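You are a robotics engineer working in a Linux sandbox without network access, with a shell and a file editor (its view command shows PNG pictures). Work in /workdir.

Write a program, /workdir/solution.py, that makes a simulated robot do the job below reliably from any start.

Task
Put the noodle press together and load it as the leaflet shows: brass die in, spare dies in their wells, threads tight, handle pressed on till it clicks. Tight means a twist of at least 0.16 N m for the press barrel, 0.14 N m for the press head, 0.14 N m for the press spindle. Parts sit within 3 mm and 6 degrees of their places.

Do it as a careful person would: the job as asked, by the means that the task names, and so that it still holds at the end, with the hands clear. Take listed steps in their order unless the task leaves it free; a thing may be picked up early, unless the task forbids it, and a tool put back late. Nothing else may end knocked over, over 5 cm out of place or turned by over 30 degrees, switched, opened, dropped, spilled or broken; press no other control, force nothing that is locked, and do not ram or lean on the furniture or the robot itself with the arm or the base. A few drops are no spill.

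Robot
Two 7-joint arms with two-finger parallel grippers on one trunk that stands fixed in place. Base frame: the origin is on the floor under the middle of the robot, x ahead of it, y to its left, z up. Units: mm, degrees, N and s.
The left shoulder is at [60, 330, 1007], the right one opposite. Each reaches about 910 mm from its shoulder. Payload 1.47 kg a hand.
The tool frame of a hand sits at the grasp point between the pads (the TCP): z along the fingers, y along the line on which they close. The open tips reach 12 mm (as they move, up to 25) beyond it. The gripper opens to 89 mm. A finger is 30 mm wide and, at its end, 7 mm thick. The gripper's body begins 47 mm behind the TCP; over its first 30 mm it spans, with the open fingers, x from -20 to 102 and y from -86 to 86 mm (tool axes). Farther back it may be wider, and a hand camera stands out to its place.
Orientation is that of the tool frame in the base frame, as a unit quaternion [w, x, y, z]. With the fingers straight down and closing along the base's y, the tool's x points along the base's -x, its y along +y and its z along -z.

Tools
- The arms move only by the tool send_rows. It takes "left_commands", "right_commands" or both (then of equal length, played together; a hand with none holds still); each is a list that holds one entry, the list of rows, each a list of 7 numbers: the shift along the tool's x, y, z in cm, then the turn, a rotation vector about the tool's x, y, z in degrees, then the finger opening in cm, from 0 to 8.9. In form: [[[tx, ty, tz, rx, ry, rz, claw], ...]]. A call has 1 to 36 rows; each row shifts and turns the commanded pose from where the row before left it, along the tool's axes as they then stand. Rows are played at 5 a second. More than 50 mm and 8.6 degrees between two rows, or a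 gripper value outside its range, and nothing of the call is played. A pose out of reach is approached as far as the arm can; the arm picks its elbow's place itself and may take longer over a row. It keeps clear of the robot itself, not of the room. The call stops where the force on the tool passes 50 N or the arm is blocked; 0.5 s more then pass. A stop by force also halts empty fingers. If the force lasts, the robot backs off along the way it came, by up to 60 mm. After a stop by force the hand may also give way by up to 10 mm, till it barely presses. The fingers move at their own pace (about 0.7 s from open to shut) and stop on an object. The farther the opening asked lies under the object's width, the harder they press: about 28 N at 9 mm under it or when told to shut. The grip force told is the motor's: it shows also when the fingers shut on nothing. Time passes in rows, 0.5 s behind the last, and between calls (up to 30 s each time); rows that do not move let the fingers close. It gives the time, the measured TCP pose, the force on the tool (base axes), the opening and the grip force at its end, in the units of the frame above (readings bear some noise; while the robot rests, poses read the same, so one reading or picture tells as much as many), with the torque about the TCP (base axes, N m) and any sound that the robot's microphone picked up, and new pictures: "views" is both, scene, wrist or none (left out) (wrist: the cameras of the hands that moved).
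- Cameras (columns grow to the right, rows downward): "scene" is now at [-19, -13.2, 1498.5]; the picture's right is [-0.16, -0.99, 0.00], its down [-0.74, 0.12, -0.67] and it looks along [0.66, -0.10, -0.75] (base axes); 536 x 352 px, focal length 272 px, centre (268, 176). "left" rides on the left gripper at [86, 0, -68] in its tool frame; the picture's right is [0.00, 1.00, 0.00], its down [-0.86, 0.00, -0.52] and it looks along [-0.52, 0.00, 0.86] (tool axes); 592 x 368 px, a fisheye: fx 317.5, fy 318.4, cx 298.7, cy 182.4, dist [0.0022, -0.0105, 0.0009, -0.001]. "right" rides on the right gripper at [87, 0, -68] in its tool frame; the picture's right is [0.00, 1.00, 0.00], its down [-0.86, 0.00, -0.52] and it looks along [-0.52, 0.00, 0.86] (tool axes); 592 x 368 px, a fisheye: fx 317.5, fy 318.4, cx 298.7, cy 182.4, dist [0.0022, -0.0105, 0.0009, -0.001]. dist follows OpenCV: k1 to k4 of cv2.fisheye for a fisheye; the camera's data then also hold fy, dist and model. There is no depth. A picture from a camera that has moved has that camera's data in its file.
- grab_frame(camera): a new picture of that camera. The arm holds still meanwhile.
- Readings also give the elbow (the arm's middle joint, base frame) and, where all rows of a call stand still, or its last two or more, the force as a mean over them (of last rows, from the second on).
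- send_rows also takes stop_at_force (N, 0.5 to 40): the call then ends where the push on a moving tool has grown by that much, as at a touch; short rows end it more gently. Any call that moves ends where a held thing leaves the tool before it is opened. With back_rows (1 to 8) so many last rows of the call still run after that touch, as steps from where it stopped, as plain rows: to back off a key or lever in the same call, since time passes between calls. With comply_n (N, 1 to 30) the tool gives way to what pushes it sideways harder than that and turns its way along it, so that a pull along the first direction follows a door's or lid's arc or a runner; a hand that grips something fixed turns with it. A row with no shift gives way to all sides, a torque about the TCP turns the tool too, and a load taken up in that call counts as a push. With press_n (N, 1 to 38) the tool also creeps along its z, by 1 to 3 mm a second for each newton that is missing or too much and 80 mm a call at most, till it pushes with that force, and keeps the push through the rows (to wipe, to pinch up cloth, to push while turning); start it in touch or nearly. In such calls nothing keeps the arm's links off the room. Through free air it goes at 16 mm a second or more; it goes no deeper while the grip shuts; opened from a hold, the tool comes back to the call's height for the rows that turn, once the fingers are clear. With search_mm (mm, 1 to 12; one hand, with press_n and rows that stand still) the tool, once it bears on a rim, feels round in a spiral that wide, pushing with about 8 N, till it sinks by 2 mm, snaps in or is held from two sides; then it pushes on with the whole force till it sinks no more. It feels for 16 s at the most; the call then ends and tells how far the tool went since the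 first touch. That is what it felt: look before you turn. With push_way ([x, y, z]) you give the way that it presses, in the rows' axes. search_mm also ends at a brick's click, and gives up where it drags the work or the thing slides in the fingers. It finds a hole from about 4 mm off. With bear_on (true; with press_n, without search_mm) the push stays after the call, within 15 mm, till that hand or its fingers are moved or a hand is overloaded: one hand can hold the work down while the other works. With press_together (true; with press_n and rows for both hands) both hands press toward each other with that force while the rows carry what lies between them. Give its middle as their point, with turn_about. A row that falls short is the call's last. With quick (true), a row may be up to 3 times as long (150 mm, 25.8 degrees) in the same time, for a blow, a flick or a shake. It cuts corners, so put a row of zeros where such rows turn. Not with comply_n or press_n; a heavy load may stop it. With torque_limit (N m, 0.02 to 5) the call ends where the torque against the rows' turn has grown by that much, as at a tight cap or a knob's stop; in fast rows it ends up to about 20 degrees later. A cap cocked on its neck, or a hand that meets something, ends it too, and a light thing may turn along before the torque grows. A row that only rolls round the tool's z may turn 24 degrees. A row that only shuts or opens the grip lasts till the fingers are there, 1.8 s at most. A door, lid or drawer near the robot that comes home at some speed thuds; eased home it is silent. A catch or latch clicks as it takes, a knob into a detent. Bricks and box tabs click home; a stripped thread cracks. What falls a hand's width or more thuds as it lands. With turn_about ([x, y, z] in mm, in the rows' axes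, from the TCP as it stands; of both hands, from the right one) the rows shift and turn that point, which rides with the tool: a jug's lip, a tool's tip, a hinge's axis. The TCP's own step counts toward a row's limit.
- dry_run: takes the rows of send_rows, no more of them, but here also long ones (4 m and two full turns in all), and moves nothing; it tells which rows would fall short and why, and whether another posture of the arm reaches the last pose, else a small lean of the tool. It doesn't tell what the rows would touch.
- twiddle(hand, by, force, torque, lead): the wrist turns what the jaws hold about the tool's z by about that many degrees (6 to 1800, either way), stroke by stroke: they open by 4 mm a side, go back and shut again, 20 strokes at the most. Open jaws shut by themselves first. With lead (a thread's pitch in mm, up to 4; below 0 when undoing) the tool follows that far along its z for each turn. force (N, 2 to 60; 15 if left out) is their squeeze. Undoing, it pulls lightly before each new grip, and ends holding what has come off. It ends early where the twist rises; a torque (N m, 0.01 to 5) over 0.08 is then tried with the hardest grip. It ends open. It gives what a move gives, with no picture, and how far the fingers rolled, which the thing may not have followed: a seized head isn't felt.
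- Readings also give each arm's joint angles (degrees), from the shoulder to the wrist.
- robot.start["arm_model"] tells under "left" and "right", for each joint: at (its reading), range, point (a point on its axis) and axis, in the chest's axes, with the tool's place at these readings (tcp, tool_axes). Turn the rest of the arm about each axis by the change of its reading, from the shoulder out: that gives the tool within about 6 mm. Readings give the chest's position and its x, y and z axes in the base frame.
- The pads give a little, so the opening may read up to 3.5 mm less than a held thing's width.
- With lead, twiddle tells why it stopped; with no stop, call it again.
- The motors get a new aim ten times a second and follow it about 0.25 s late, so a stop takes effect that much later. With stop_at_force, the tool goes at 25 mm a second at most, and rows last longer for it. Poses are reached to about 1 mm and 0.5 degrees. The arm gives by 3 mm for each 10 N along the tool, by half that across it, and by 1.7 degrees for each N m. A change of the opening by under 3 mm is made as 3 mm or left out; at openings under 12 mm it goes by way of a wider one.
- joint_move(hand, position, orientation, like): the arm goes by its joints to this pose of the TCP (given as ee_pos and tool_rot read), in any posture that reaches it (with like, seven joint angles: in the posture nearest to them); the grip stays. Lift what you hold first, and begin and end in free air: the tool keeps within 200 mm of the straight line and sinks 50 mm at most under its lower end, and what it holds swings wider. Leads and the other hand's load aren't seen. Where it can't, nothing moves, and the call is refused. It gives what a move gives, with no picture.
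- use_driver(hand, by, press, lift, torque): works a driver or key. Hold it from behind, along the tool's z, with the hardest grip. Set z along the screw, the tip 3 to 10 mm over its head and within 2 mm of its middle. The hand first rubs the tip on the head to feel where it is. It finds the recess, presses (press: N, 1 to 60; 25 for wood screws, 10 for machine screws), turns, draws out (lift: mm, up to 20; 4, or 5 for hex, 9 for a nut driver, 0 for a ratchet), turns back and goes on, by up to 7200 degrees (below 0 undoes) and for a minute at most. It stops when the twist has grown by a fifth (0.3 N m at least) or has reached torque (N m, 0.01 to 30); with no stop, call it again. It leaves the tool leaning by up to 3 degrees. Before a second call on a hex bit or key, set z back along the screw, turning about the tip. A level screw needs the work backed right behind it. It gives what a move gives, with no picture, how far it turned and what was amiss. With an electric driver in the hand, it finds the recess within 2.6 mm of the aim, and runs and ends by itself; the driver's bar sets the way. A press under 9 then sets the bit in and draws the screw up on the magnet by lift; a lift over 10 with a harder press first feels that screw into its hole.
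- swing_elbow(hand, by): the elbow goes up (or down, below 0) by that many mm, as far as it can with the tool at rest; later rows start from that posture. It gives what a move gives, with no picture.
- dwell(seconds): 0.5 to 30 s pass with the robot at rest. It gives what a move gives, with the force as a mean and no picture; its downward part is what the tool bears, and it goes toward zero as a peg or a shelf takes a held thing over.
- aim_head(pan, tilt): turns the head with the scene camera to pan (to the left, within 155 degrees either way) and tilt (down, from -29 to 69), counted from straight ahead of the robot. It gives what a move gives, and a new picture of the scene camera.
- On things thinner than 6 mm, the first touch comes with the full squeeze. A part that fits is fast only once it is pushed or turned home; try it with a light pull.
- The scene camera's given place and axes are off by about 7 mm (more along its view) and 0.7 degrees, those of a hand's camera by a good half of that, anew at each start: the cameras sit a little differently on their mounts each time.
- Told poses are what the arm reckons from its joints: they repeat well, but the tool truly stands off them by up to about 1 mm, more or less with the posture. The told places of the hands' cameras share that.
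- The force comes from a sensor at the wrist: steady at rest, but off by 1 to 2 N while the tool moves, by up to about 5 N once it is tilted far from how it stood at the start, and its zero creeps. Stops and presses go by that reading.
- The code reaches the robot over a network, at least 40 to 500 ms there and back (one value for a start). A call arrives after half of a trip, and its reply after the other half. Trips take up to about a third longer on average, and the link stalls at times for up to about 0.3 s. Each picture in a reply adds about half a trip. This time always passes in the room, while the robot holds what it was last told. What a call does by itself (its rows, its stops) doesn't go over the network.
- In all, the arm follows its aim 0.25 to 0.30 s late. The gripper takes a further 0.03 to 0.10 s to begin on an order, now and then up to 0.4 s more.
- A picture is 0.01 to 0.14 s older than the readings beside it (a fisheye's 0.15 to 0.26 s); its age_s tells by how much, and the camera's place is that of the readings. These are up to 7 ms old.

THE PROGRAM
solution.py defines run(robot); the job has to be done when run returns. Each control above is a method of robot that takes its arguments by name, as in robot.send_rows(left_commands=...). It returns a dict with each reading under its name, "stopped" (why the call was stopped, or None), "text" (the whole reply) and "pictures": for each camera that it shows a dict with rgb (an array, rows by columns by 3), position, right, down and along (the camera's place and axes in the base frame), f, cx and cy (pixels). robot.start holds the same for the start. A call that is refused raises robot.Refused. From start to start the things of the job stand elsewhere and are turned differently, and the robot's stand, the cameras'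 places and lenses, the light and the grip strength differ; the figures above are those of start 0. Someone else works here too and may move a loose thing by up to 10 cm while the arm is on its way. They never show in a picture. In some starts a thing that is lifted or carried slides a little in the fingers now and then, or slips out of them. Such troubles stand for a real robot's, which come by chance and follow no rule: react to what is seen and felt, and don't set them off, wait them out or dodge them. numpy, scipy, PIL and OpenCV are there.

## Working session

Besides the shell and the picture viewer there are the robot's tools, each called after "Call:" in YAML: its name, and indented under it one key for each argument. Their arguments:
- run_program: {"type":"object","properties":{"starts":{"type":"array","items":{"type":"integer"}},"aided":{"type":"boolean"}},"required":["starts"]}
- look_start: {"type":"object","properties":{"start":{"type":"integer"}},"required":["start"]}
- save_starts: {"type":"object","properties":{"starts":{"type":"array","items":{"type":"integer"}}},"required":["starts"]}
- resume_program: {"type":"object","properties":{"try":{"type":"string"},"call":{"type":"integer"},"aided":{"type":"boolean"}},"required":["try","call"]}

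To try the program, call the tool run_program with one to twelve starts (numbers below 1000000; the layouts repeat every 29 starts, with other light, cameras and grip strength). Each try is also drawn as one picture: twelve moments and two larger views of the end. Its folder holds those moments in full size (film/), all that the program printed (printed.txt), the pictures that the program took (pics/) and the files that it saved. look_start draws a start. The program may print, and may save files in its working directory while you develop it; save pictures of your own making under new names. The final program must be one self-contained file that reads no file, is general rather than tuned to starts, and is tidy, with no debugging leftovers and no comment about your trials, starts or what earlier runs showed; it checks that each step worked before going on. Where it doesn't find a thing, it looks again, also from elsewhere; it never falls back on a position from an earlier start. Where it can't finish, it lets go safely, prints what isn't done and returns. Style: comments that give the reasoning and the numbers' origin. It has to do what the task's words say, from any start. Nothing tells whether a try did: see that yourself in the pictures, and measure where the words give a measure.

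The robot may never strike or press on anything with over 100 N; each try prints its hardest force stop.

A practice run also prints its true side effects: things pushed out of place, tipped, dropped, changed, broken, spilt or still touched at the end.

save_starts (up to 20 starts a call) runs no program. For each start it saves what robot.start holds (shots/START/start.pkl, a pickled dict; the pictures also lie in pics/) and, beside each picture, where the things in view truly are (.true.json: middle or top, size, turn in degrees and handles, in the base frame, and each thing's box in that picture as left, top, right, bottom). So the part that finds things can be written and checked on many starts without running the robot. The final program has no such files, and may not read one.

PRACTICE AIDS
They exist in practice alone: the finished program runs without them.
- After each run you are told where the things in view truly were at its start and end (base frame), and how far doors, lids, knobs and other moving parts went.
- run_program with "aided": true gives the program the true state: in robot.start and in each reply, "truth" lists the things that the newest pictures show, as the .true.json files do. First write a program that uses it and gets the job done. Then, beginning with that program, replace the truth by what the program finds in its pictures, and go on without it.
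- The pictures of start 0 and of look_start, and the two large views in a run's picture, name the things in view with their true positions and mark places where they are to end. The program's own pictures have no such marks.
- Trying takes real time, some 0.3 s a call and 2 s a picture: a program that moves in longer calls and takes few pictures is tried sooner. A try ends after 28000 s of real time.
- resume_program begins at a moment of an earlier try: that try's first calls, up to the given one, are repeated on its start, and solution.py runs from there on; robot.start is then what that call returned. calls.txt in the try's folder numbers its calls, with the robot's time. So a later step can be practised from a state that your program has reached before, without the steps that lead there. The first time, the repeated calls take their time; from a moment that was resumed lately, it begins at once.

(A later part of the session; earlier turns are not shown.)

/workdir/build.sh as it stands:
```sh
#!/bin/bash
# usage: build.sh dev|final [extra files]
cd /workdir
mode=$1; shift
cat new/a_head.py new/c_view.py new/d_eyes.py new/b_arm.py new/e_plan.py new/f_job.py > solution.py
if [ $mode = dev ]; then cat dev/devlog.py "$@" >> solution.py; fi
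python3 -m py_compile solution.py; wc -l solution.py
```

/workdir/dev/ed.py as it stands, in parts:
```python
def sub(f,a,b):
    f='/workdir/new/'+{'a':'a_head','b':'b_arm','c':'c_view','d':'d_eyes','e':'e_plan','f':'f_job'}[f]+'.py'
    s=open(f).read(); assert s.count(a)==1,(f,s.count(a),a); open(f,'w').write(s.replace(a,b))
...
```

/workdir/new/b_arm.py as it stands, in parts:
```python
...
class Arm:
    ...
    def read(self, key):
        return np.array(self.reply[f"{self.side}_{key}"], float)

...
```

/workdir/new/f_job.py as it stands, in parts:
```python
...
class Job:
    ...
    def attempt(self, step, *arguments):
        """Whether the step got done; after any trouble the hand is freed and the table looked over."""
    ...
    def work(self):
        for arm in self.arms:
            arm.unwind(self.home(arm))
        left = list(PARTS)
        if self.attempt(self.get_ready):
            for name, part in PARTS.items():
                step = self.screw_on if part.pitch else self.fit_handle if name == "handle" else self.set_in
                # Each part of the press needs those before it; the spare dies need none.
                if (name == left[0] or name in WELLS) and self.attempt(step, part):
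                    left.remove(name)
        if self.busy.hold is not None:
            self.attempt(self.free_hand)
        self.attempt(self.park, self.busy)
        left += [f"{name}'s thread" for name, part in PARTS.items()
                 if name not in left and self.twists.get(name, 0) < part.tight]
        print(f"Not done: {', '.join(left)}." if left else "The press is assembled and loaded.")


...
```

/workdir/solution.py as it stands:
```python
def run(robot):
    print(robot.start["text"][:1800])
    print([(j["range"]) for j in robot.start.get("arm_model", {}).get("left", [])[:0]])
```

```bash
cd /workdir; cat new/d_eyes.py
```

```text
def stamp(image, cell, pattern, ways):
    """Where on a map, and turned to which of `ways`, a pattern fits best: (score, row, column, way).
    The pattern is a sum of boxes (middle x, half x, half y, weight)."""
    size = int(max(np.hypot(abs(x) + dx, dy) for x, dx, dy, _ in pattern) / cell)
    around = lattice(*[np.arange(-size, size + 1) * cell] * 2, [0])
    best = []
    for way in ways:
        x, y, _ = (around @ turned(way * UP)).T
        kernel = sum(weight * ((np.abs(x - middle) < dx) & (np.abs(y) < dy))
                     for middle, dx, dy, weight in pattern).reshape(2 * size + 1, -1)
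        scores = cv2.filter2D(np.float32(image), -1, kernel / kernel[kernel > 0].sum(),
                              borderType=cv2.BORDER_CONSTANT)
        best.append((scores.max(), *np.unravel_index(scores.argmax(), scores.shape), way))
    return max(best)


class Eyes:
    """Keeps the bench up to date from pictures."""
    CELL = 3.0      # of the chart, which covers all of the table that the hands reach
    XS, YS = np.arange(400, 1100, CELL), np.arange(-720, 720, CELL)
    SEEN = 0.3      # a likeness halfway between a thing's and that of the bare table

    def __init__(self, bench):
        self.bench = bench
        self.fallen = set()     # parts that need not be upright on the table any more

    # ---- the cameras ----

    @staticmethod
    def seat(views):
        """A camera's shift from its told seat, by where it sees its own fingers."""
        shifts = lattice(np.arange(-8, 8.1), np.arange(-8, 8.1), np.arange(-12, 12.1, 1.5))
        scores = sum(view.agreement(finger_edges(view.gap)[::3], view.hand, -shifts @ view.told.T, 2, False)[0]
                     for view in views)

        def mount(x):
            return np.r_[shifts[scores.argmax()] + x, 0, 0, 0]

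        def scene(x):
            for view in views:
                view.mounted(mount(x))
            return [(view, lambda view=view: finger_edges(view.gap), view.hand) for view in views]

        x = fit(scene, (5, 5, 5), (5, 3, 2))
        scene(x)
        return mount(x)

    def calibrate(self, views, mount):
        """The camera's mount and the stand's spot that suit the fingers and the stand in all of
        these views.  The spreads are those that the robot's description gives."""
        shape, stand, others = self.bench.press(), self.bench.stand, self.bench.tubes("stand")
        found = []
        for view in views:
            sight = Sight(shape, [view], others)
            own = sight.track(stand, 12, (3, 3, 3, 1))
            if sight.likeness(own)[0] < self.SEEN + 0.1:
                raise Trouble("the stand is no longer where it was")
            found += [view.snap(view.visible(shape, own, others, 2)[0], own, 2),
                      view.snap(finger_edges(view.gap), view.hand, 2)]

        def scene(x):
            at, rows = Spot.at(stand.foot + x[6:9], stand.way + x[9]), []
            for view in views:
                view.mounted(mount + x[:6])
                rows += [(view, lambda view=view: view.visible(shape, at, others, 2)[0], at),
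                         (view, lambda view=view: finger_edges(view.gap), view.hand)]
            return rows

        x = fit(scene, (3, 3, 3, 0.5, 0.5, 0.5, 5, 5, 5, 1), (12, 3, 2, 2), found)
        at = scene(x)[0][2]
        if min(Sight(shape, [view], others).likeness(at)[0] for view in views) < self.SEEN + 0.1:
            raise Trouble("the views of the stand do not agree")
        return mount + x[:6], at

    # ---- the whole table ----

    def survey(self, views):
        """The pictures are laid on the table's plane; their median is a chart of its colours."""
        bench = self.bench
        points = lattice(self.XS, self.YS, [bench.table + 7]).reshape(len(self.XS), len(self.YS), 3)
        chart = np.ma.median(np.ma.stack([view.tints(points) for view in views]), axis=0).filled(0)
        points = points - 7 * UP

        # The leaflet is a white card, so a long straight border between wood and white.  The
        # near part of the chart is left out, since the table's edge looks much the same.
        score, *cell, way = stamp(np.sign(chart[..., 2] - 0.15) * (points[..., 0] > 580), self.CELL,
                                  [(15, 15, LEAFLET[0], 1), (-15, 15, LEAFLET[0], -1)], range(-45, 46))
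        bench.leaflet = Spot.at(points[tuple(cell)], way) if score > 1.2 else None      # of at most 2

        # The stand is a green plate with wood all round it and a pale label on one side.
        sight = Sight(bench.press(), views, np.zeros((0, 8)))
        _, *cell, way = stamp(chart[..., 1] > 0.35, self.CELL, [
            (0, PLATE[0] + 12, PLATE[1] + 12, -1), (0, *PLATE[:2], 2), (*LABEL, -2)], range(-180, 180, 3))
        guesses = [Spot.at(points[tuple(cell)], way)] + [bench.stand] * (bench.stand is not None)
        stand = max((sight.track(guess, 8, (3, 3, 0, 3)) for guess in guesses),
                    key=lambda spot: sight.likeness(spot)[0])
        if sight.likeness(stand)[0] < self.SEEN:
            raise Trouble("the stand is not to be seen")
        bench.stand = stand

        # Whatever else stands out from the wood around it may be a part.
        ground = cv2.medianBlur(np.uint8(np.clip(chart * 100 + 128, 0, 255)), 45) / 100 - 1.28
        relief = cv2.GaussianBlur(np.linalg.norm((chart - ground) * (0.6, 1, 1), axis=2), (0, 0), 2)
        peaks = points[(relief == cv2.dilate(relief, np.ones((15, 15)))) & (relief > 0.08)]
        self.find_parts(views, peaks[(peaks[:, 0] > 470) & (peaks[:, 0] < 1000)])

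    def rate(self, name, sight, spot):
        """About 1 for a thing that shows its usual share of edges and has its usual colour."""
        usual, *colour = LOOKS[name]
        off = np.linalg.norm((sight.tint(spot) - colour) * (0.5, 1, 1)) / (0.7 + np.linalg.norm(colour))
        return min(sight.likeness(spot)[0] / usual, 1) - 1.4 * off

    def find_parts(self, views, places):
        bench, kept = self.bench, {}
        for name, spot in bench.loose.items():
            sight = Sight(SHAPES[name], views, bench.tubes(name))
            spot = sight.track(spot, 5, (2, 2, 0, 3 * self.oblong(name, spot)))
            if self.rate(name, sight, spot) > 0.5:
                kept[name] = spot
        bench.loose = kept
        wanted = [name for name in LOOKS if name not in kept and name not in bench.fitted]
        places = list(places[bench.room(places + 8 * UP) > 0])
        # The stand drowns on the chart whatever has fallen on or beside it.
        beside = list(bench.stand.place(np.vstack([lattice((-95, -32, 32, 95), range(-130, 131, 65), [0]),
                                                   lattice((-30, 30), (-68, 0, 68), [PLATE[2] + 1])])))

        found, others = [], bench.tubes()
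        shifts = lattice(*[np.arange(-36, 37, 3.0)] * 2, [0])   # a peak may lie at a part's end
        for name in wanted:
            fallen = name in self.fallen
            tilts = (0,) * (name != "spindle") + (PARTS[name].lies if fallen else ())
            for place, tilt in product(places + beside * fallen, tilts):
                near = sorted(views, key=lambda view: np.linalg.norm(view.eye - place))[:4]
                ways = range(0, 360, 12) if tilt % 180 else range(0, 180, 12) if name == "handle" else [0]
                spot, rough = Sight(SHAPES[name], near, others).search(
                    [resting(name, place, way, tilt) for way in ways], shifts)
                if rough > 0.4 * LOOKS[name][0]:
                    sight = Sight(SHAPES[name], views, others)
                    spot = sight.refine(spot, (3, 3, 3 * fallen, 5 * self.oblong(name, spot)))
                    found.append((self.rate(name, sight, spot), name, spot))
        # The surest first; nothing can lie where something else has been found.
        best = {}
        for score, name, spot in sorted(found, key=lambda row: -row[0]):
            if score > 0.2 and name not in best and bench.room(spot.place([SHAPES[name].middle]))[0] > 4:
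                best[name], bench.loose[name] = score, spot

        # The spindle only stands in its holder, and a part may have fallen onto its own opening.
        for name in wanted:
            spots = [bench.loose["holder"]] if name == "spindle" and "holder" in bench.loose else []
            if name in self.fallen:
                part = PARTS[name]
                heights = [part.rest if part.pitch else part.home] + [part.rim] * (name not in WELLS)
                spots += [Spot.at(bench.target(name, height)) for height in heights]
            for spot in spots:
                sight = Sight(SHAPES[name], views, bench.tubes(name))
                spot = sight.track(spot, 5, (2, 2, 0, 5 * self.oblong(name, spot)),
                                   range(0, 180, 12) if name == "handle" else [0])
                score = self.rate(name, sight, spot)
                if score > best.get(name, 0.2):
                    best[name], bench.loose[name] = score, spot

    # ---- single things, from close by ----

    @staticmethod
    def oblong(name, spot):
        """Whether it can be seen which way the thing points."""
        return name == "handle" or 1 < spot.tilt < 179

    def locate(self, view, name, span):
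        """A loose part's spot, and its likeness there."""
        spot, shape = self.bench.loose[name], SHAPES[name]
        oblong = self.oblong(name, spot)
        if name == "spindle" and abs(spot.foot[2] - self.bench.table) < 1:
            shape = Shape(np.vstack([shape.tubes, SHAPES["holder"].tubes]))     # which shows better
        sight = Sight(shape, [view], self.bench.tubes(name, "holder"))
        spot = sight.track(spot, span, (3, 3, 0, 5 * oblong), range(-42, 43, 7) if oblong else [0])
        return spot, sight.likeness(spot)[0]

    def refit(self, view, hold=None):
        """Measure the press anew, from where the hand works on it."""
        bench = self.bench
        others = bench.tubes("stand")
        if hold is not None:
            others = np.vstack([others, hold.spot(view.hand).tubes(SHAPES[hold.part.name])])
        sight = Sight(bench.press(), [view], others)
        stand = sight.track(bench.stand, 8, (3, 3, 0, 1))
        if sight.likeness(stand)[0] < self.SEEN:
            raise Trouble("the press is no longer where it was")
        bench.stand = stand

    def slide(self, view, hold):
        """The hold as it is now.  One picture tells nothing of depth, so this rests on a part
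        sliding downward; what is under 2.5 mm is the picture's own doubt, and is left to touch."""
        name, spot = hold.part.name, hold.spot(view.hand)
        sight = Sight(SHAPES[name], [view], np.zeros((0, 8)))
        found = sight.refine(sight.search([spot], np.arange(-17, 4, 0.5)[:, None] * UP)[0], (0, 0, 3))
        slid = spot.foot[2] - found.foot[2] > 2.5 and sight.likeness(found)[0] > self.SEEN
        return hold.measured(view.hand, found) if slid else hold

    def study(self, views, name):
        """Measure a fallen part in all its freedoms, since it may lean on something."""
        bench, shape, spot = self.bench, SHAPES[name], self.bench.loose[name]
        sight = Sight(shape, views, bench.tubes(name, "holder"))
        turns = range(-90, 91, 10) if self.oblong(name, spot) else [0]
        spot = sight.track(spot, 10, (3, 3, 3, 5 * self.oblong(name, spot)), turns)
        tips = [0 * UP] + [tip * unit(way) for tip in (22, 45) for way in range(0, 360, 45)]
        shifts = lattice(*[np.arange(-9, 9.1, 1.5)] * 2, np.arange(-14, 14.1, 2))
        spot = max((sight.refine(sight.search([sight.stepped(spot, 0, tip)], shifts)[0], (3, 3, 3, 3, 8, 8))
                    for tip in tips), key=lambda spot: sight.likeness(spot)[0])
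        if sight.likeness(spot)[0] < 0.5 * LOOKS[name][0]:
            raise Trouble(f"the {name} is no longer where it was")
        middle, flat = spot.place(shape.middle), bench.settled(name, spot)
        off, slant = (middle - flat.place(shape.middle))[2], abs(spot.tilt - flat.tilt)
        if name == "handle" and flat.tilt % 180 == 0:
            # Its hub's top is plain.  Lying on its side it is stood on end just as if upside down.
            plain = np.mean([self.face(view, middle + 10 * UP, 7)[0] for view in views]) < 0.085
            flat = bench.settled(name, Spot.at(middle + (-10 if plain else 10) * UP, flat.way, 0 if plain else 180))
        if slant > 20:
            bench.loose[name] = Spot.at(spot.foot, bearing(spot.axes[:, 2]), spot.tilt)
        else:       # a slight slant rights itself when the part is set down
            bench.loose[name] = flat.moved(off * (abs(off) > 2.5 or slant > 8) * UP)

    @staticmethod
    def face(view, top, half):
        """How spotted and how red the level square round this point is."""
        steps = np.arange(-half, half + 0.1, 0.5)
        tints = view.tints(top + lattice(steps, steps, [0]).reshape(len(steps), -1, 3)).data
        light = cv2.GaussianBlur(tints[..., 0], (0, 0), 1.5)
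        return np.std(light - cv2.GaussianBlur(light, (0, 0), 6)), -np.median(tints[..., 1])

    def seated(self, view, name):
        """Whether a part is seen in its place.  An empty opening is as round as the part, so its
        face has to tell: dies have holes, the piston is red, and none is green like the stand.
        The bounds lie about midway between the faces that they tell apart."""
        bench, part = self.bench, PARTS[name]
        bench.fitted.pop(name, None)
        spot = Spot.at(bench.target(name, part.home))
        sight = Sight(SHAPES[name], [view], bench.tubes(name))
        found = sight.track(spot, 6, (2, 2, 0, 0))
        spotted, red = self.face(view, found.foot + part.height * UP, 13)
        if (sight.likeness(found)[0] < 0.5 * LOOKS[name][0] or red < -0.3
                or (spotted > 0.038, red > 0.1) != (name.endswith("die"), name == "piston")):
            return False
        # Tubes centre their parts; a shallow well may not.  The task allows 3 mm.
        if name in WELLS and np.linalg.norm(found.foot - spot.foot) > 2.5:
            bench.loose[name] = found
            return False
        bench.fit(name, part.home)
        return True
```

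```bash
cd /workdir; cat new/b_arm.py new/e_plan.py
```

```text
# ---------------------------------------------------------------- the arms

class Arm:
    # By the arm model the wrist lies 247 mm behind the TCP and 76 mm off the tool's axis, and is
    # at most 649 mm from the shoulder.  The last 15 mm are slow and soft, so they are not used.
    STRETCH = 634
    ROLL = 155      # the last joint turns 175 degrees either way from the arm's own plane

    def __init__(self, robot, side):
        self.robot, self.side = robot, side
        self.sign = 1 if side == "left" else -1
        start = robot.start
        self.shoulder = (np.array(start["chest position"]) + np.array(start["chest axes"]).T
                         @ start["arm_model"][side]["point"][0])
        self.mount = None       # the camera's shift and turn against its told seat
        self.hold = None
        self.heard = []
        self.take(start)
        self.gap = self.read("finger_gap")
        self.sync()

    def take(self, reply):
        self.reply = reply
        if reply.get("heard"):
            self.heard.append(str(reply["heard"]))

    def read(self, key):
        return np.array(self.reply[f"{self.side}_{key}"], float)

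    def force(self):
        """The mean over the still rows where the last call had them."""
        return self.read("mean force" if f"{self.side}_mean force" in self.reply else "contact_force")

    def twist(self, point):
        """Torque on the tool about the upright line through this point."""
        return self.read("torque")[2] + np.cross((self.read("ee_pos") - point) / 1000, self.force())[2]

    def hand(self):
        w, x, y, z = self.read("tool_rot")
        return Spot(self.read("ee_pos"), Rotation.from_quat([x, y, z, w]).as_matrix())

    def sync(self):
        """Count further rows from the measured pose, which cancels the arm's sag."""
        self.aim = self.hand()

    def radial(self, point):
        return bearing(point - self.shoulder)

    def posed(self, hand):
        heading = self.radial(hand.foot) + wrap(bearing(hand.axes[:, 1]) + 90 - self.radial(hand.foot))
        return Pose(hand.foot, heading, np.degrees(np.arctan2(hand.axes[2, 0], -hand.axes[2, 2])))

    def now(self):
        return self.posed(self.hand())

    def aimed(self):
        return self.posed(self.aim)

    def holds(self):
        """Free jaws read up to 0.2 N.  Their pads give by up to 3.5 mm."""
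        return self.read("finger_force") > 0.4 and abs(self.read("finger_gap") + 2 - self.hold.part.width) < 5.5

    def check_hold(self):
        if self.hold is not None and not self.holds():
            self.take(self.robot.dwell(seconds=0.5))    # on soft dough the force flickers
            if not self.holds():
                name, self.hold = self.hold.part.name, None
                raise Trouble(f"the {name} is not in the {self.side} hand")

    def wound(self):
        """Whether the elbow has wandered, so that a joint may come to its end."""
        return np.abs(self.read("joint angles")[[0, 2]]).max() > 60

    def reaches(self, pose):
        """For each place in `pose`."""
        z = pose.axes[:, 2]
        wrist = pose.p - 247 * z - self.shoulder
        stretch = np.hypot(wrist @ z, np.linalg.norm(np.cross(wrist, z), axis=-1) - 76)
        return (stretch <= self.STRETCH) & (np.abs(pose.heading - self.radial(pose.p)) <= self.ROLL)

    def play(self, poses, gap=None, rest=0, **options):
        """One row for each pose, then `rest` still rows.  Returns why it stopped, or None."""
        self.gap = self.gap if gap is None else gap
        rows, (p, axes) = [], self.aim
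        for pose in poses:
            # The robot rounds shifts to 0.1 mm; rounding here keeps that from adding up.
            shift = np.round(axes.T @ (pose.p - p), 1)
            turn = np.round(rotvec(axes.T @ pose.axes), 2)
            rows.append([*(shift / 10).tolist(), *turn.tolist(), float(self.gap) / 10])
            p, axes = p + axes @ shift, axes @ turned(turn)
        rows += [[0.0] * 6 + [float(self.gap) / 10]] * rest
        self.aim = Spot(p, axes)
        for first in range(0, len(rows), 36):
            commands = {f"{self.side}_commands": [rows[first:first + 36]]}
            self.take(self.robot.send_rows(**commands, **options))
            if self.reply["stopped"]:
                self.sync()
                break
        stopped = self.reply["stopped"]
        if gap is None:
            self.check_hold()
        return stopped

    def move(self, *ways, step=45, rest=1, **options):
        """Through these poses, in rows of at most `step` mm and 8 degrees."""
        ways, poses = [self.aimed(), *ways], []
        for a, b in zip(ways, ways[1:]):
            rows = max(np.linalg.norm(b.p - a.p) / step, np.hypot(b.heading - a.heading, b.lean - a.lean) / 8)
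            poses += [a.toward(b, share) for share in spaced(0, 1, 1 / max(rows, 1))]
        return self.play(poses, rest=rest, **options)

    def go(self, *ways, **options):
        """A move through free air, which has to arrive."""
        stopped = self.move(*ways, rest=2, **options)
        off = np.linalg.norm(self.hand().foot - ways[-1].p)
        self.sync()
        if stopped or off > 6:
            raise Trouble(f"the {self.side} hand did not arrive ({stopped or f'{off:.0f} mm off'})")

    def settle(self, pose):
        """Take out what the last move left, down to the joints' dead band."""
        for _ in range(2):
            self.sync()
            if np.linalg.norm(self.aim.foot - pose.p) > 0.5:
                self.move(pose)

    def grip(self, gap, hold=None):
        """Set the jaws; `hold` is what they then have to have between them."""
        if self.play([], gap=gap, rest=3):      # a soft part can end the call before the jaws are there
            self.play([], gap=gap, rest=3)
        self.hold = hold
        self.check_hold()
        self.sync()

    def unwind(self, pose):
        """Go by the joints, into the posture with the elbow up and the last joint mid-range."""
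        x, y, z, w = Rotation.from_matrix(pose.axes).as_quat().tolist()
        radial = float(self.radial(pose.p))
        like = [-self.sign * radial, 35, 0, 90, 0, 55, self.sign * (pose.heading - radial)]
        self.take(self.robot.joint_move(hand=self.side, position=pose.p.tolist(),
                                        orientation=[w, x, y, z], like=[float(a) for a in like]))
        self.sync()

    def look(self):
        picture = self.robot.grab_frame(camera=self.side)["pictures"][self.side]
        mount = np.zeros(6) if self.mount is None else self.mount
        return View(picture, self.hand().foot, float(self.read("finger_gap")), mount)


def route(bench, arm, goal, gap):
    """The cheapest way to `goal`, on a grid that is strung along the straight way.  Every step
    costs its length times a toll.  The toll keeps 20 to 30 mm from things; it keeps an empty hand
    above the tallest loose part, and a load low and back from the table's edge, in case it falls."""
    start, hold = arm.now(), arm.hold
    balls = np.vstack([hand_balls(hold.part.width), hold.balls()]) if hold else hand_balls(max(arm.gap, gap))
    ahead, (levels, rest) = (goal.p - start.p) * (1, 1, 0), divmod(goal.p[2] - start.p[2], 14)
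    turn = np.hypot(goal.heading - start.heading, goal.lean - start.lean)
    line = [start.toward(goal._replace(p=start.p + ahead + rest * UP), share) for share in
            np.linspace(0, 1, int(max(np.linalg.norm(ahead) / (20 if hold else 30), turn / 7, 2)) + 2)]
    side = unit(bearing(ahead) + 90 if np.linalg.norm(ahead) > 60 else arm.radial(start.p))
    offsets = lattice(np.arange(-6, 7), np.arange(-30, 31)) @ np.array([23 * side, 14 * UP])
    first, last = len(offsets) // 2, len(offsets) // 2 + int(levels)
    toll, room = np.full((2, len(line), len(offsets)), np.inf)
    for i, pose in enumerate(line):
        pose = pose.moved(offsets)
        height = pose.p[:, 2] + (balls[:, :3] @ pose.axes[2] - balls[:, 3]).min() - bench.table
        usable = arm.reaches(pose) & (height > 8) & (height < 310)
        usable[first] |= i == 0
        usable[last] |= i == len(line) - 1
        pose, height = pose._replace(p=pose.p[usable]), height[usable]
        room[i, usable] = free = bench.clearance(pose, balls)
        toll[i, usable] = 1 + 300 * (free < 3) + (
            (np.maximum(20 - free, 0) / 4) ** 2 + height / 40
            + np.maximum(min(start.p[0], goal.p[0]) - pose.p[:, 0], 0) / 10 if hold else
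            (np.maximum(30 - free, 0) / 6) ** 2 + np.maximum(110 - height, 0) / 25)

    shape, toll, room = (len(line), 13, 61), toll.ravel(), room.ravel()
    points = (np.array([pose.p for pose in line])[:, None] + offsets).reshape(-1, 3)
    nodes = np.flatnonzero(np.isfinite(toll))
    reached = np.array(np.unravel_index(nodes, shape)).T[:, None] + lattice((0, 1), (-1, 0, 1), (-1, 0, 1))
    inside = ((reached >= 0) & (reached < shape)).all(2)
    a, b = nodes[np.nonzero(inside)[0]], np.ravel_multi_index(reached[inside].T, shape)
    cost = (np.linalg.norm(points[a] - points[b], axis=1) + 3) * (toll[a] + toll[b])
    _, before = dijkstra(coo_matrix((cost, (a, b)), (len(toll),) * 2), indices=first, return_predecessors=True)
    path = [len(toll) - len(offsets) + last]
    while before[path[0]] >= 0:
        path.insert(0, before[path[0]])
    if path[0] != first or room[path].min() < min(3, room[first] - 2, room[path[-1]] - 2):
        raise Trouble(f"no free way for the {arm.side} hand")
    ways = np.array([[*points[node], *line[node // len(offsets)][1:]] for node in path])
    ways[1:-1] = (ways[:-2] + 2 * ways[1:-1] + ways[2:]) / 4    # round off the grid's corners
    return [Pose(way[:3], *way[3:]) for way in ways[1:]]


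# ---------------------------------------------------------------- choosing a grip

class Plan(NamedTuple):
    arm: Arm
    hold: Hold
    put: Pose           # where the hand sets the part in, or down
    sweep: float = 0    # how far it turns there, clockwise
    take: float = 0     # its heading at the pick, counted from the part's way
    tilt: float = 0     # of the part at the pick, counted toward the heading
    opening: float = 0

    def grasp(self, spot):
        radial = self.arm.radial(spot.foot)
        return self.hold.pose(spot.foot, radial + wrap(spot.way + self.take - radial), self.tilt)

    def rise(self):
        """The lift that takes the fingertips 15 mm over the part."""
        axes = tool(0, self.hold.lean - self.tilt)
        tubes = self.hold.spot(Spot(np.zeros(3), axes)).tubes(SHAPES[self.hold.part.name])
        return (extent(tubes, UP) - tip(self.hold.part.width) * axes[2, 2] + 15 * abs(axes[2, 0]) + 15) * UP


class Planner:
    """Finds the hand, lean and headings that serve both at the pick and at the put.  Far places
    are only reached with a leaning tool, and a part keeps its lean in the hand.  Each choice is
    (cost, plan); leaning, turning away from straight ahead and tight room all cost."""
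    LEANS = [*range(-40, -9, 3), -5, 0, 5, *range(10, 62, 3)]     # beyond these the hand meets the table
    NONE = (np.inf, None)

    def __init__(self, bench, arms):
        self.bench, self.arms = bench, arms

    @staticmethod
    def leaning(lean):
        """Under 10 degrees the fingers hide what the camera is to see."""
        return max(abs(lean), 20 - abs(lean)) ** 2 / 80

    def at_press(self, arm, hold):
        part, bench = hold.part, self.bench
        radial = arm.radial(bench.target(part.name, 0))
        if part.name in WELLS:
            # The wrist has to lean away from the tall press.
            outward = bench.stand.way + 90 * np.sign(WELLS[part.name][1]) + 180 * (hold.lean > 0)
            options = [(abs(off) / 5, radial + wrap(outward + off - radial), 0) for off in range(-50, 51, 10)]
        elif part.pitch:
            options = [((120 - sweep) / 8, radial + sweep / 2, sweep) for sweep in (120, 100, 80)]
        elif part.name == "handle":
            options = [(0, radial + 55, 110)]   # a square comes round every 90 degrees; the rest tightens
        else:
            options = [(abs(off) / 5, radial + off, 0) for off in (0, 20, -20)]
        # The fingertips are meant to come close to the press; the rest of the hand is not.
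        balls = hand_balls(part.width + 12)
        balls = balls[(balls[:, 3] > 10) | (balls[:, 2] < 15) & (part.name in WELLS)]
        feet = np.array([bench.target(part.name, height) for height in (part.rest, part.rim + 20)])
        for cost, first, sweep in sorted(options) if self.LEANS[0] <= hold.lean <= self.LEANS[-1] else []:
            poses = [hold.pose(feet, first - turn) for turn in {0, sweep / 2, sweep}]
            if all(arm.reaches(pose).all() for pose in poses) and all(
                    bench.clearance(pose, balls + (0, 0, 0, 9) * (balls[:, 3:] > 10), part.name).min() > 3
                    for pose in poses):
                return cost + self.leaning(hold.lean), Plan(arm, hold, hold.pose(feet[0], first), sweep)
        return self.NONE

    def ends(self, part, tilt, lean):
        """The tilts, with their costs, at which a part can be let go that the hand has at `tilt` while
        it leans by `lean`.  Within about half of its tipping angle it falls onto its foot.  If the
        hand cannot turn it that far, it is laid down on its side or as it was."""
        standing = 0.6 * np.degrees(np.arctan2(2 * SHAPES[part.name].tubes[0, 6], part.height))
        ends = [(end, end) for end in np.arange(0, standing, 6) if part.name != "spindle"]
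        ends += [(100 + 2 * end, end) for end in sorted({*part.lies, 180}) if end < abs(tilt) + 20]
        ends = [(cost, end * (np.sign(tilt) or 1)) for cost, end in ends]
        return [(cost + self.leaning(lean + tilt - end), end) for cost, end in ends
                if self.LEANS[0] <= lean + tilt - end <= self.LEANS[-1]]

    def on_table(self, arm, hold, tilt, near):
        """Set a part down at this tilt, on a free place.  One that is left lying gets its top toward
        the robot's side, from where the next grip can raise it."""
        part, bench = hold.part, self.bench
        turns = np.arange(-120, 121, 40) if abs(tilt) < 45 else np.array([-120, 120]) - 180 * (tilt < 0)
        places = lattice(np.arange(600, 720, 30), arm.sign * np.arange(60, 520, 30), [bench.table])
        away = np.linalg.norm(places - near, axis=1) / 20 + (places[:, 0] - 600) / 15
        away += np.maximum(105 - bench.room(places + 10 * UP, part.name), 0)
        balls = np.vstack([hand_balls(part.width + 12), hold.balls()])
        for place, turn in product(places[np.argsort(away)[:6]], sorted(wrap(turns), key=abs)):
            heading = arm.radial(place) + turn
            pose = hold.pose(resting(part.name, place, heading, tilt).foot, heading, tilt)
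            both = pose.moved(np.array([0, 60])[:, None] * UP)
            if arm.reaches(both).all() and bench.clearance(both, balls, part.name).min() > 8:
                return 0, Plan(arm, hold, pose)
        return self.NONE

    def taken(self, plan, tilt):
        """The plan, with the best heading and opening for the pick."""
        arm, part = plan.arm, plan.hold.part
        spot = self.bench.loose[part.name]
        if part.name == "handle" and tilt % 180 == 0:
            # Jaws that close askew swing the bar nearly into line, which lets a far one be
            # reached.  To be stood on its end, though, it has to be quite straight.
            skews = range(-40, 41, 10) if abs(wrap(plan.hold.lean - plan.put.lean, 180)) < 45 else [0]
            options = [(abs(skew), side + skew, 46 + 0.9 * abs(skew)) for side in (0, 180) for skew in skews]
        else:
            takes = [180 * (tilt < 0)] if tilt % 180 else range(0, 360, 10)
            options = [(0, take, part.width + 16) for take in takes]
        near, best = plan.put.heading - plan.sweep / 2 - arm.radial(plan.put.p), self.NONE
        for cost, take, opening in options:
            plan = plan._replace(take=take, tilt=tilt, opening=opening)
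            pose = plan.grasp(spot)
            cost += abs(pose.heading - arm.radial(pose.p) - near) / 12
            both = pose.moved(np.array([0 * UP, plan.rise()]))
            if cost < best[0] and arm.reaches(both).all():
                skip = (part.name, "holder") if part.name == "spindle" else (part.name,)
                room = self.bench.clearance(both, hand_balls(opening), *skip).min()
                cost += 2 * max(0, 14 - room)
                if room > 2 and cost < best[0]:
                    best = cost, plan
        return best

    def carry(self, part, to_press):
        """How to take a loose part to the press, or to a free place; None if there is no way."""
        spot, best = self.bench.loose[part.name], self.NONE
        tilt = round(spot.tilt)
        for lean, arm, tilt in product(sorted(self.LEANS, key=self.leaning), self.arms, {tilt, -tilt}):
            # Each hand prefers its own side of the press.
            cost = self.leaning(lean) + max(0, arm.sign * (self.bench.stand.foot[1] - spot.foot[1])) / 10
            for more, end in [(0, tilt)] if to_press else self.ends(part, tilt, lean):
                hold = Hold.planned(part, lean + tilt, tilt, end) if cost + more < best[0] else None
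                if hold is None:
                    continue
                put, plan = self.at_press(arm, hold) if to_press else self.on_table(arm, hold, end, spot.foot)
                if cost + more + put < best[0]:
                    take, plan = self.taken(plan, tilt)
                    if cost + more + put + take < best[0]:
                        best = cost + more + put + take, plan
        return best[1]

    def rid(self, arm):
        """How to set down what a hand holds, or None."""
        hold, now = arm.hold, arm.now()
        for _, end in sorted(self.ends(hold.part, hold.lean - now.lean, now.lean)):
            plan = self.on_table(arm, hold, end, now.p)[1]
            if plan is not None:
                return plan.put
        return None

    def in_place(self, part, busy):
        """How to turn a part that is on the press already."""
        options = [(cost + 12 * (arm is not busy), plan) for arm, lean in product(self.arms, range(10, 50, 3))
                   for cost, plan in [self.at_press(arm, Hold.planned(part, lean))]]
        plan = min(options, key=lambda option: option[0])[1]
        if plan is None:
            raise Trouble(f"no hand can turn the {part.name}")
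        return plan
```

```bash
cd /workdir; cat dev/devlog.py dev/x2.py dev/sum.py dev/ed.py; ls runs | tail -30
```

```text
# ======== development logging (not part of the final program) ========
import pickle, sys, time, os
LOG = open("log.txt", "w", buffering=1)
np.set_printoptions(suppress=True, precision=1, linewidth=250, floatmode="fixed")
LONG = {"stand": "noodle press stand", "barrel": "press barrel", "dough": "dough roll", "piston": "press piston",
        "head": "press head", "spindle": "press spindle", "handle": "press handle"}
SHORT = {v: k for k, v in LONG.items()}
TRUE, COUNT, JOB, T0 = {}, [0], [], time.time()
_print = print


def print(*a):
    _print(*a); _print("!!", *a, file=LOG)


def log(*a): _print(*a, file=LOG)


def caller():
    f, out, name = sys._getframe(2), [], ""
    while f:
        if isinstance(f.f_locals.get("self"), Job) and f.f_code.co_name not in ("attempt", "work", "run", "w"):
            out.append(f.f_code.co_name)
            if not name: name = f.f_locals["part"].name if isinstance(f.f_locals.get("part"), Part) else f.f_locals.get("name", "") if f.f_code.co_name == "examine" else ""
        f = f.f_back
    return [o for o in out if o[0] != "<"], name


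def err(name, spot):
    t = TRUE.get(name)
    if not t: return ""
    h = 60 if name == "stand" else PARTS[name].height
    e = spot.place(h / 2 * UP) - t["centre"]
    return f"err{e}" + (f" tilt {spot.tilt:.0f}/{t['tilt']} way {spot.way:.0f}/{t['yaw']}" if t["tilt"] > 2 or spot.tilt > 2 or name == "handle" else "")


def _look(self):
    r = self.robot.grab_frame(camera=self.side)
    pic = r["pictures"][self.side]
    truth = {SHORT.get(t["name"], t["name"]): t for t in r.get("truth", [])}
    who, name = caller()
    for n, t in truth.items():
        if n in TRUE and n != name and np.linalg.norm(np.subtract(t["centre"], TRUE[n]["centre"])) > 4:
            log("   TRUTH MOVED", n, TRUE[n]["centre"], t["centre"], t["tilt"])
    TRUE.update(truth)
    COUNT[0] += 1
    f = f"v{COUNT[0]:03d}_{self.side[0]}_{who[0]}_{name.replace(' ', '_')}"
    cv2.imwrite(f + ".png", pic["rgb"][..., ::-1])
    b = JOB[0].bench
    hold = self.hold and (self.hold.part.name, *self.hold[1:])
    pickle.dump(dict(pic={k: v for k, v in pic.items() if k != "rgb"}, truth=truth, known=dict(TRUE), side=self.side, tag=who[0] + " " + name,
                     tcp=tuple(self.hand()), gap=float(self.read("finger_gap")), hold=hold, mount=self.mount, table=b.table,
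                     stand=b.stand and tuple(b.stand), leaflet=b.leaflet and tuple(b.leaflet), loose={k: tuple(v) for k, v in b.loose.items()},
                     fitted={k: tuple(v) for k, v in b.fitted.items()}, fallen=set(JOB[0].eyes.fallen), twists=dict(JOB[0].twists),
                     mounts=[a.mount for a in JOB[0].arms], tables=dict(JOB[0].tables), calls=CALLS[0]), open(f + ".pkl", "wb"))
    LAST[0] = f
    return View(pic, self.hand().foot, float(self.read("finger_gap")), np.zeros(6) if self.mount is None else self.mount)


LAST, CALLS = [""], [0]
Arm.look = _look


def after(cls, name, tell):
    old = getattr(cls, name)

    def w(self, *a, **k):
        t = time.time()
        out = old(self, *a, **k)
        s = tell(self, out, *a, **k)
        if s: log(s + (f" [{time.time() - t:.0f}s]" if time.time() - t > 3 and cls is not Arm else ""))
        return out
    setattr(cls, name, w)


def _play(self, out, poses, gap=None, rest=0, **o):
    who, name = caller()
    r, now = self.reply, self.now()
    if who[0] == "travel" and not out: return
    s = (f" {'<'.join(who[:2])} t{r['t']:.0f} {self.side[0]} n{len(poses)} h{now.heading:.0f} l{now.lean:.0f} d{self.hand().foot - self.aim.foot} F{self.force()} "
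         f"Tz{self.read('torque')[2]:.2f} g{self.read('finger_gap')}/{self.read('finger_force'):.0f}")
    if self.hold is not None: s += f" foot{JOB[0].foot_height(self):.1f}"
    return s + f" {(out or '')[out.find(':') + 1 if out else 0:][:50]} {r.get('heard') or ''}"


after(Arm, "play", _play)
_like = Sight.likeness
LK = [0]


def _lk(self, spot):
    out = _like(self, spot); LK[0] = out[0]; return out


Sight.likeness = _lk
after(Eyes, "locate", lambda s, o, v, n, sp: f"* {LAST[0]} locate lk{o[1]:.2f} {err(n, o[0])}")
after(Eyes, "refit", lambda s, o, v, h=None: f"* {LAST[0]} refit lk{LK[0]:.2f} {err('stand', s.bench.stand)}")
after(Eyes, "slide", lambda s, o, v, h: f"* {LAST[0]} slide lk{LK[0]:.2f} by{o.foot - h.foot} {err(h.part.name, o.spot(v.hand))}")
after(Eyes, "seated", lambda s, o, v, n: f"* {LAST[0]} seated {o} lk{LK[0]:.2f} true {TRUE.get(n, {}).get('centre')} {TRUE.get(n, {}).get('tilt')} stand {TRUE.get('stand', {}).get('centre')}")
after(Eyes, "calibrate", lambda s, o, v, m: f"* calibrate n{len(v)} mount{o[0]} {err('stand', o[1])} z{o[1].foot[2]:.1f}")
after(Eyes, "survey", lambda s, o, v: f"* {LAST[0]} survey stand {s.bench.stand.foot} {err('stand', s.bench.stand)} leaflet {s.bench.leaflet and s.bench.leaflet.foot}\n" + "\n".join(
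    f"     {n} {p.foot} t{p.tilt:.0f} {err(n, p)}" for n, p in s.bench.loose.items()))
_plan = lambda s, o, p, *a: f"* plan {p.name} " + (f"{o.arm.side} lean{o.hold.lean:.0f} tilt{o.tilt} take{o.take} foot{o.hold.foot} put{o.put.p} h{o.put.heading:.0f} l{o.put.lean:.0f} sw{o.sweep}" if o else "NONE") + f" real{time.time() - T0:.0f}"
after(Planner, "carry", _plan)
after(Planner, "in_place", _plan)
after(Job, "tighten", lambda s, o, *a: f"* tighten zero {a[2]:.2f} {a[3]} {s.twists.get(a[3], 0):.3f}")
_init = Job.__init__


def _job_init(self, robot):
    JOB.append(self)
    TRUE.update({SHORT.get(t["name"], t["name"]): t for t in robot.start.get("truth", [])})
    _init(self, robot)


Job.__init__ = _job_init
after(Eyes, "study", lambda s, o, v, n: f"* {LAST[0]} study n{len(v)} lk{LK[0]:.2f} {s.bench.loose[n].foot} {err(n, s.bench.loose[n])}")

# ======== fault injection (practice only): lets a carried part go at a random row ========
_RNG = [None]
_DROPS = {}
P_DROP = 0.45
_travel = Job.travel


def _travel_drop(self, arm, goal, gap=None):
    if _RNG[0] is None:
        _RNG[0] = np.random.default_rng(int(abs(self.robot.start["left_ee_pos"][0]) * 1000))
    rng = _RNG[0]
    who = caller()[0]
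    if arm.hold is None or _DROPS.get(arm.hold.part.name, 0) >= 1 or "fetch" not in who or "stand_up" in who:
        return _travel(self, arm, goal, gap)
    name = arm.hold.part.name
    _DROPS[name] = 1
    if rng.random() > P_DROP:
        return _travel(self, arm, goal, gap)
    ways = route(self.bench, arm, goal, arm.gap)
    k = int(rng.integers(1, len(ways) + 1))
    hold, shut = arm.hold, arm.gap
    poses, before = [], arm.aimed()
    for b in ways[:k + 1]:
        rows = max(np.linalg.norm(b.p - before.p) / 45, np.hypot(b.heading - before.heading, b.lean - before.lean) / 8)
        poses += [before.toward(b, s) for s in spaced(0, 1, 1 / max(rows, 1))]
        before = b
    rows, (p, axes) = [], arm.aim
    for i, pose in enumerate(poses):
        shift, turn = np.round(axes.T @ (pose.p - p), 1), np.round(rotvec(axes.T @ pose.axes), 2)
        rows.append([*(shift / 10).tolist(), *turn.tolist(), float(shut if i < len(poses) - 1 else hold.part.width + 6) / 10])
        p, axes = p + axes @ shift, axes @ turned(turn)
    rows += [[0.0] * 6 + [float(hold.part.width + 6) / 10]] * 3 + [[0.0] * 6 + [float(shut) / 10]] * 3
    for first in range(0, len(rows), 36):
        arm.take(self.robot.send_rows(**{f"{arm.side}_commands": [rows[first:first + 36]]}))
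    arm.sync()
    log(f"## INJECT {name} at {k}/{len(ways)} foot {hold.spot(arm.hand()).foot} rel {self.bench.stand.local(hold.spot(arm.hand()).foot)} {arm.reply.get('heard') or ''}")
    arm.check_hold()
    return _travel(self, arm, goal, gap)


Job.travel = _travel_drop
import sys,re,collections,glob,numpy as np
D=collections.defaultdict(list)
for f in sum([sorted(glob.glob(f'/workdir/runs/{a}*/log.txt')) for a in sys.argv[1:]],[]):
    L=open(f).read().split('\n'); r=f.split('/')[-2]
    print(r,[re.sub(r' \[.*','',l[15:]) for l in L if l.startswith('* tighten')],'snaps',sum('snap' in l for l in L),'lowers',sum(l.startswith(' lower') and 'force' in l for l in L), [l.split()[-1] for l in L if re.search('crack|thud',l)])
    for l in L:
        m=re.match(r'\* (v\d+)_\w_(\S+) (\w+) lk(\S+) .*?err\[(.*?)\]',l)
        if m and float(m[4])>.12: D[m[3],m[2]].append([float(m[4]),*map(float,m[5].split()),r[9:]+'/'+m[1]])
for k in sorted(D):
    n=[d[-1] for d in D[k]]; a=np.array([d[:-1] for d in D[k]]); xy=np.hypot(a[:,1],a[:,2])
    if a[:,0].min()<.42 or xy.max()>2 or np.abs(a[:,3]).max()>2: print(*k,len(a),'lk min %.2f'%a[:,0].min(),n[a[:,0].argmin()],'xy max %.1f'%xy.max(),n[xy.argmax()],'z %.1f'%np.abs(a[:,3]).max(),n[np.abs(a[:,3]).argmax()])
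def sub(f,a,b):
    f='/workdir/new/'+{'a':'a_head','b':'b_arm','c':'c_view','d':'d_eyes','e':'e_plan','f':'f_job'}[f]+'.py'
    s=open(f).read(); assert s.count(a)==1,(f,s.count(a),a); open(f,'w').write(s.replace(a,b))
def between(f,a,z,b):
    """replace from the start of a up to (not including) z"""
    f='/workdir/new/'+{'a':'a_head','b':'b_arm','c':'c_view','d':'d_eyes','e':'e_plan','f':'f_job'}[f]+'.py'
    s=open(f).read(); assert s.count(a)==1,(f,s.count(a),a); i=s.index(a); j=s.index(z,i) if z else len(s); open(f,'w').write(s[:i]+b+s[j:])
032_start20
032_start22
032_start23
033_start12
033_start16
034_start12
034_start16
035_start13
035_start20
035_start26
035_start27
035_start28
035_start8
036_start30
036_start31
036_start32
036_start33
036_start34
036_start35
037_start34
038_start34
039_start34
040_start34
041_start34
042_start34
043_start34
044_start34
045_start34
046_start34
047_start33
```

```bash
cd /workdir; python3 - <<'E'
exec(open('dev/ed.py').read())
sub('f','''        if self.busy.hold is not None:
            self.attempt(self.free_hand)
        self.attempt(self.park, self.busy)
''','''        self.attempt(self.park, self.busy)
''')
E
./build.sh final; python3 -m pyflakes solution.py 2>/dev/null; grep -n "log(\|TRUE\|pickle\|open(" solution.py
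```

```text
1694 solution.py
485:        tints = np.log((self.sample(self.rgb, pixels) + 15) / (self.wood + 15))
```

Call:
run_program:
  starts: [200,201,202,203]
  aided: false

```text
start 200: the program ran to its end; ended at 1316 s after 718 calls; force stops 0; side effects: none; picture: runs/048_start200/film.png
truly, at the start (base frame, mm): noodle press stand middle [745.0, -44.0, 765.0], turned -84.0 degrees; brass die middle [541.0, 38.0, 744.0], turned -126.0 degrees; dough roll middle [625.0, -112.0, 757.0], turned -101.0 degrees; press piston middle [592.0, -412.0, 747.0], turned -97.0 degrees; silver die middle [550.0, -249.0, 744.0], turned -52.0 degrees; black die middle [543.0, 125.0, 744.0], turned -106.0 degrees; press barrel middle [702.0, 243.0, 780.0], turned -98.0 degrees; press head middle [679.0, 119.0, 751.0], turned -79.0 degrees; press spindle middle [765.0, -365.0, 773.0], turned -90.0 degrees; press handle middle [767.0, -253.0, 745.0], turned -69.0 degrees
truly, at the end (base frame, mm): noodle press stand middle [745.0, -44.0, 765.0], turned -85.0 degrees; silver die middle [740.0, -115.0, 757.0], turned -46.0 degrees; black die middle [726.0, 24.0, 757.0], turned -109.0 degrees; press barrel middle [745.0, -44.0, 833.0], turned -77.0 degrees; press head middle [745.0, -44.0, 885.0], turned -51.0 degrees; press spindle middle [745.0, -44.0, 911.0], turned -93.0 degrees; press handle middle [745.0, -44.0, 947.0], turned -4.0 degrees
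Trouble: the spindle does not get tight.
Trouble: the right hand did not arrive (7 mm off).
Trouble: the black die is no longer where it was.
The press is assembled and loaded.

start 201: the program ran to its end; ended at 937 s after 453 calls; force stops 0; side effects: none; picture: runs/048_start201/film.png
truly, at the start (base frame, mm): noodle press stand middle [692.0, -51.0, 765.0], turned -70.0 degrees; brass die middle [542.0, 7.0, 744.0], turned -79.0 degrees; dough roll middle [711.0, -256.0, 757.0], turned -89.0 degrees; press piston middle [622.0, -285.0, 747.0], turned -96.0 degrees; silver die middle [545.0, -261.0, 744.0], turned -70.0 degrees; black die middle [555.0, 83.0, 744.0], turned -72.0 degrees; press barrel middle [712.0, 281.0, 780.0], turned -119.0 degrees; press head middle [842.0, 108.0, 751.0], turned -120.0 degrees; press spindle middle [765.0, -365.0, 773.0], turned -90.0 degrees; press handle middle [851.0, -211.0, 745.0], turned -104.0 degrees
truly, at the end (base frame, mm): noodle press stand middle [692.0, -51.0, 765.0], turned -71.0 degrees; silver die middle [704.0, -121.0, 757.0], turned -61.0 degrees; black die middle [657.0, 11.0, 757.0], turned -72.0 degrees; press barrel middle [692.0, -51.0, 833.0], turned -93.0 degrees; press head middle [692.0, -51.0, 885.0], turned -64.0 degrees; press spindle middle [692.0, -51.0, 911.0], turned -61.0 degrees; press handle middle [692.0, -51.0, 947.0], turned -150.0 degrees
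The press is assembled and loaded.

start 202: the program ran to its end; ended at 1050 s after 567 calls; force stops 0; side effects: noodle spindle on the floor; picture: runs/048_start202/film.png
truly, at the start (base frame, mm): noodle press stand middle [702.0, -49.0, 765.0], turned -90.0 degrees; brass die middle [566.0, 112.0, 744.0], turned -63.0 degrees; dough roll middle [579.0, -161.0, 757.0], turned -95.0 degrees; press piston middle [575.0, -368.0, 747.0], turned -81.0 degrees; silver die middle [706.0, -340.0, 744.0], turned -113.0 degrees; black die middle [609.0, 210.0, 744.0], turned -95.0 degrees; press barrel middle [727.0, 285.0, 780.0], turned -75.0 degrees; press head middle [834.0, 99.0, 751.0], turned -116.0 degrees; press spindle middle [765.0, -365.0, 773.0], turned -90.0 degrees; press handle middle [839.0, -226.0, 745.0], turned -89.0 degrees
truly, at the end (base frame, mm): noodle press stand middle [702.0, -49.0, 765.0], turned -90.0 degrees; silver die middle [689.0, -120.0, 757.0], turned -142.0 degrees; black die middle [690.0, 21.0, 757.0], turned -106.0 degrees; press barrel middle [702.0, -49.0, 832.0], turned -58.0 degrees; press head middle [702.0, -49.0, 885.0], turned -79.0 degrees; press spindle middle [406.0, -88.0, 10.0], turned -100.0 degrees; press handle middle [839.0, -226.0, 745.0], turned -89.0 degrees
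Trouble: the dough is not in the right hand.
Trouble: the dough is no longer where it was.
Trouble: the spindle is not in the right hand.
Trouble: the spindle is no longer where it was.
Trouble: no hand can take the spindle where it is.
Trouble: no hand can take the spindle where it is.
Trouble: no hand can take the spindle where it is.
Trouble: the spindle is no longer where it was.
Trouble: no hand can take the spindle where it is.
Trouble: no hand can take the spindle where it is.
Not done: spindle, handle.

start 203: the program ran to its end; ended at 1198 s after 642 calls; force stops 0; side effects: none; picture: runs/048_start203/film.png
truly, at the start (base frame, mm): noodle press stand middle [725.0, -60.0, 765.0], turned -88.0 degrees; brass die middle [622.0, 111.0, 744.0], turned -110.0 degrees; dough roll middle [583.0, -119.0, 757.0], turned -107.0 degrees; press piston middle [604.0, -409.0, 747.0], turned -78.0 degrees; silver die middle [548.0, -282.0, 744.0], turned -118.0 degrees; black die middle [706.0, 161.0, 744.0], turned -52.0 degrees; press barrel middle [748.0, 262.0, 780.0], turned -84.0 degrees; press head middle [834.0, 158.0, 751.0], turned -66.0 degrees; press spindle middle [765.0, -365.0, 773.0], turned -90.0 degrees; press handle middle [696.0, -242.0, 745.0], turned -103.0 degrees
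truly, at the end (base frame, mm): noodle press stand middle [725.0, -60.0, 765.0], turned -88.0 degrees; silver die middle [716.0, -131.0, 757.0], turned -106.0 degrees; black die middle [711.0, 9.0, 757.0], turned -60.0 degrees; press barrel middle [725.0, -60.0, 833.0], turned -61.0 degrees; press head middle [725.0, -60.0, 886.0], turned -7.0 degrees; press spindle middle [725.0, -60.0, 911.0], turned -161.0 degrees; press handle middle [725.0, -60.0, 947.0], turned -71.0 degrees
Trouble: the head is not in the left hand.
Trouble: the handle is no longer where it was.
Trouble: the handle has not clicked.
Trouble: no free way for the left hand.
The press is assembled and loaded.
```

```bash
cd /workdir/runs; ls 048_start202 048_start202/pics | head -150; head -5 048_start202/calls.txt
```

```text
048_start202:
calls.txt
film
film.png
pics
printed.txt
solution.py

048_start202/pics:
000_left.json
000_left.png
000_right.json
000_right.png
000_scene.json
000_scene.png
005_right.json
005_right.png
008_right.json
008_right.png
010_right.json
010_right.png
012_right.json
012_right.png
016_left.json
016_left.png
018_left.json
018_left.png
021_left.json
021_left.png
023_left.json
023_left.png
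027_right.json
027_right.png
030_right.json
030_right.png
032_right.json
032_right.png
035_right.json
035_right.png
037_right.json
037_right.png
040_right.json
040_right.png
046_left.json
046_left.png
048_left.json
048_left.png
051_left.json
051_left.png
053_left.json
053_left.png
056_left.json
056_left.png
058_left.json
058_left.png
061_left.json
061_left.png
063_left.json
063_left.png
070_left.json
070_left.png
074_left.json
074_left.png
084_left.json
084_left.png
086_left.json
086_left.png
089_left.json
089_left.png
093_left.json
093_left.png
097_left.json
097_left.png
112_left.json
112_left.png
168_right.json
168_right.png
170_right.json
170_right.png
182_right.json
182_right.png
185_right.json
185_right.png
187_right.json
187_right.png
189_right.json
189_right.png
192_left.json
192_left.png
194_left.json
194_left.png
196_left.json
196_left.png
198_left.json
198_left.png
202_right.json
202_right.png
204_right.json
204_right.png
206_right.json
206_right.png
208_right.json
208_right.png
211_right.json
211_right.png
215_right.json
215_right.png
217_right.json
217_right.png
219_right.json
219_right.png
221_right.json
221_right.png
225_left.json
225_left.png
227_left.json
227_left.png
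229_left.json
229_left.png
231_left.json
231_left.png
235_right.json
235_right.png
237_right.json
237_right.png
239_right.json
239_right.png
241_right.json
241_right.png
243_right.json
243_right.png
252_right.json
252_right.png
260_right.json
260_right.png
262_right.json
262_right.png
264_right.json
264_right.png
269_right.json
269_right.png
272_right.json
272_right.png
281_right.json
281_right.png
284_left.json
284_left.png
286_left.json
286_left.png
291_left.json
1 3.5 s joint_move
2 6.8 s joint_move
3 10.0 s send_rows
4 10.2 s grab_frame
5 12.1 s send_rows
```

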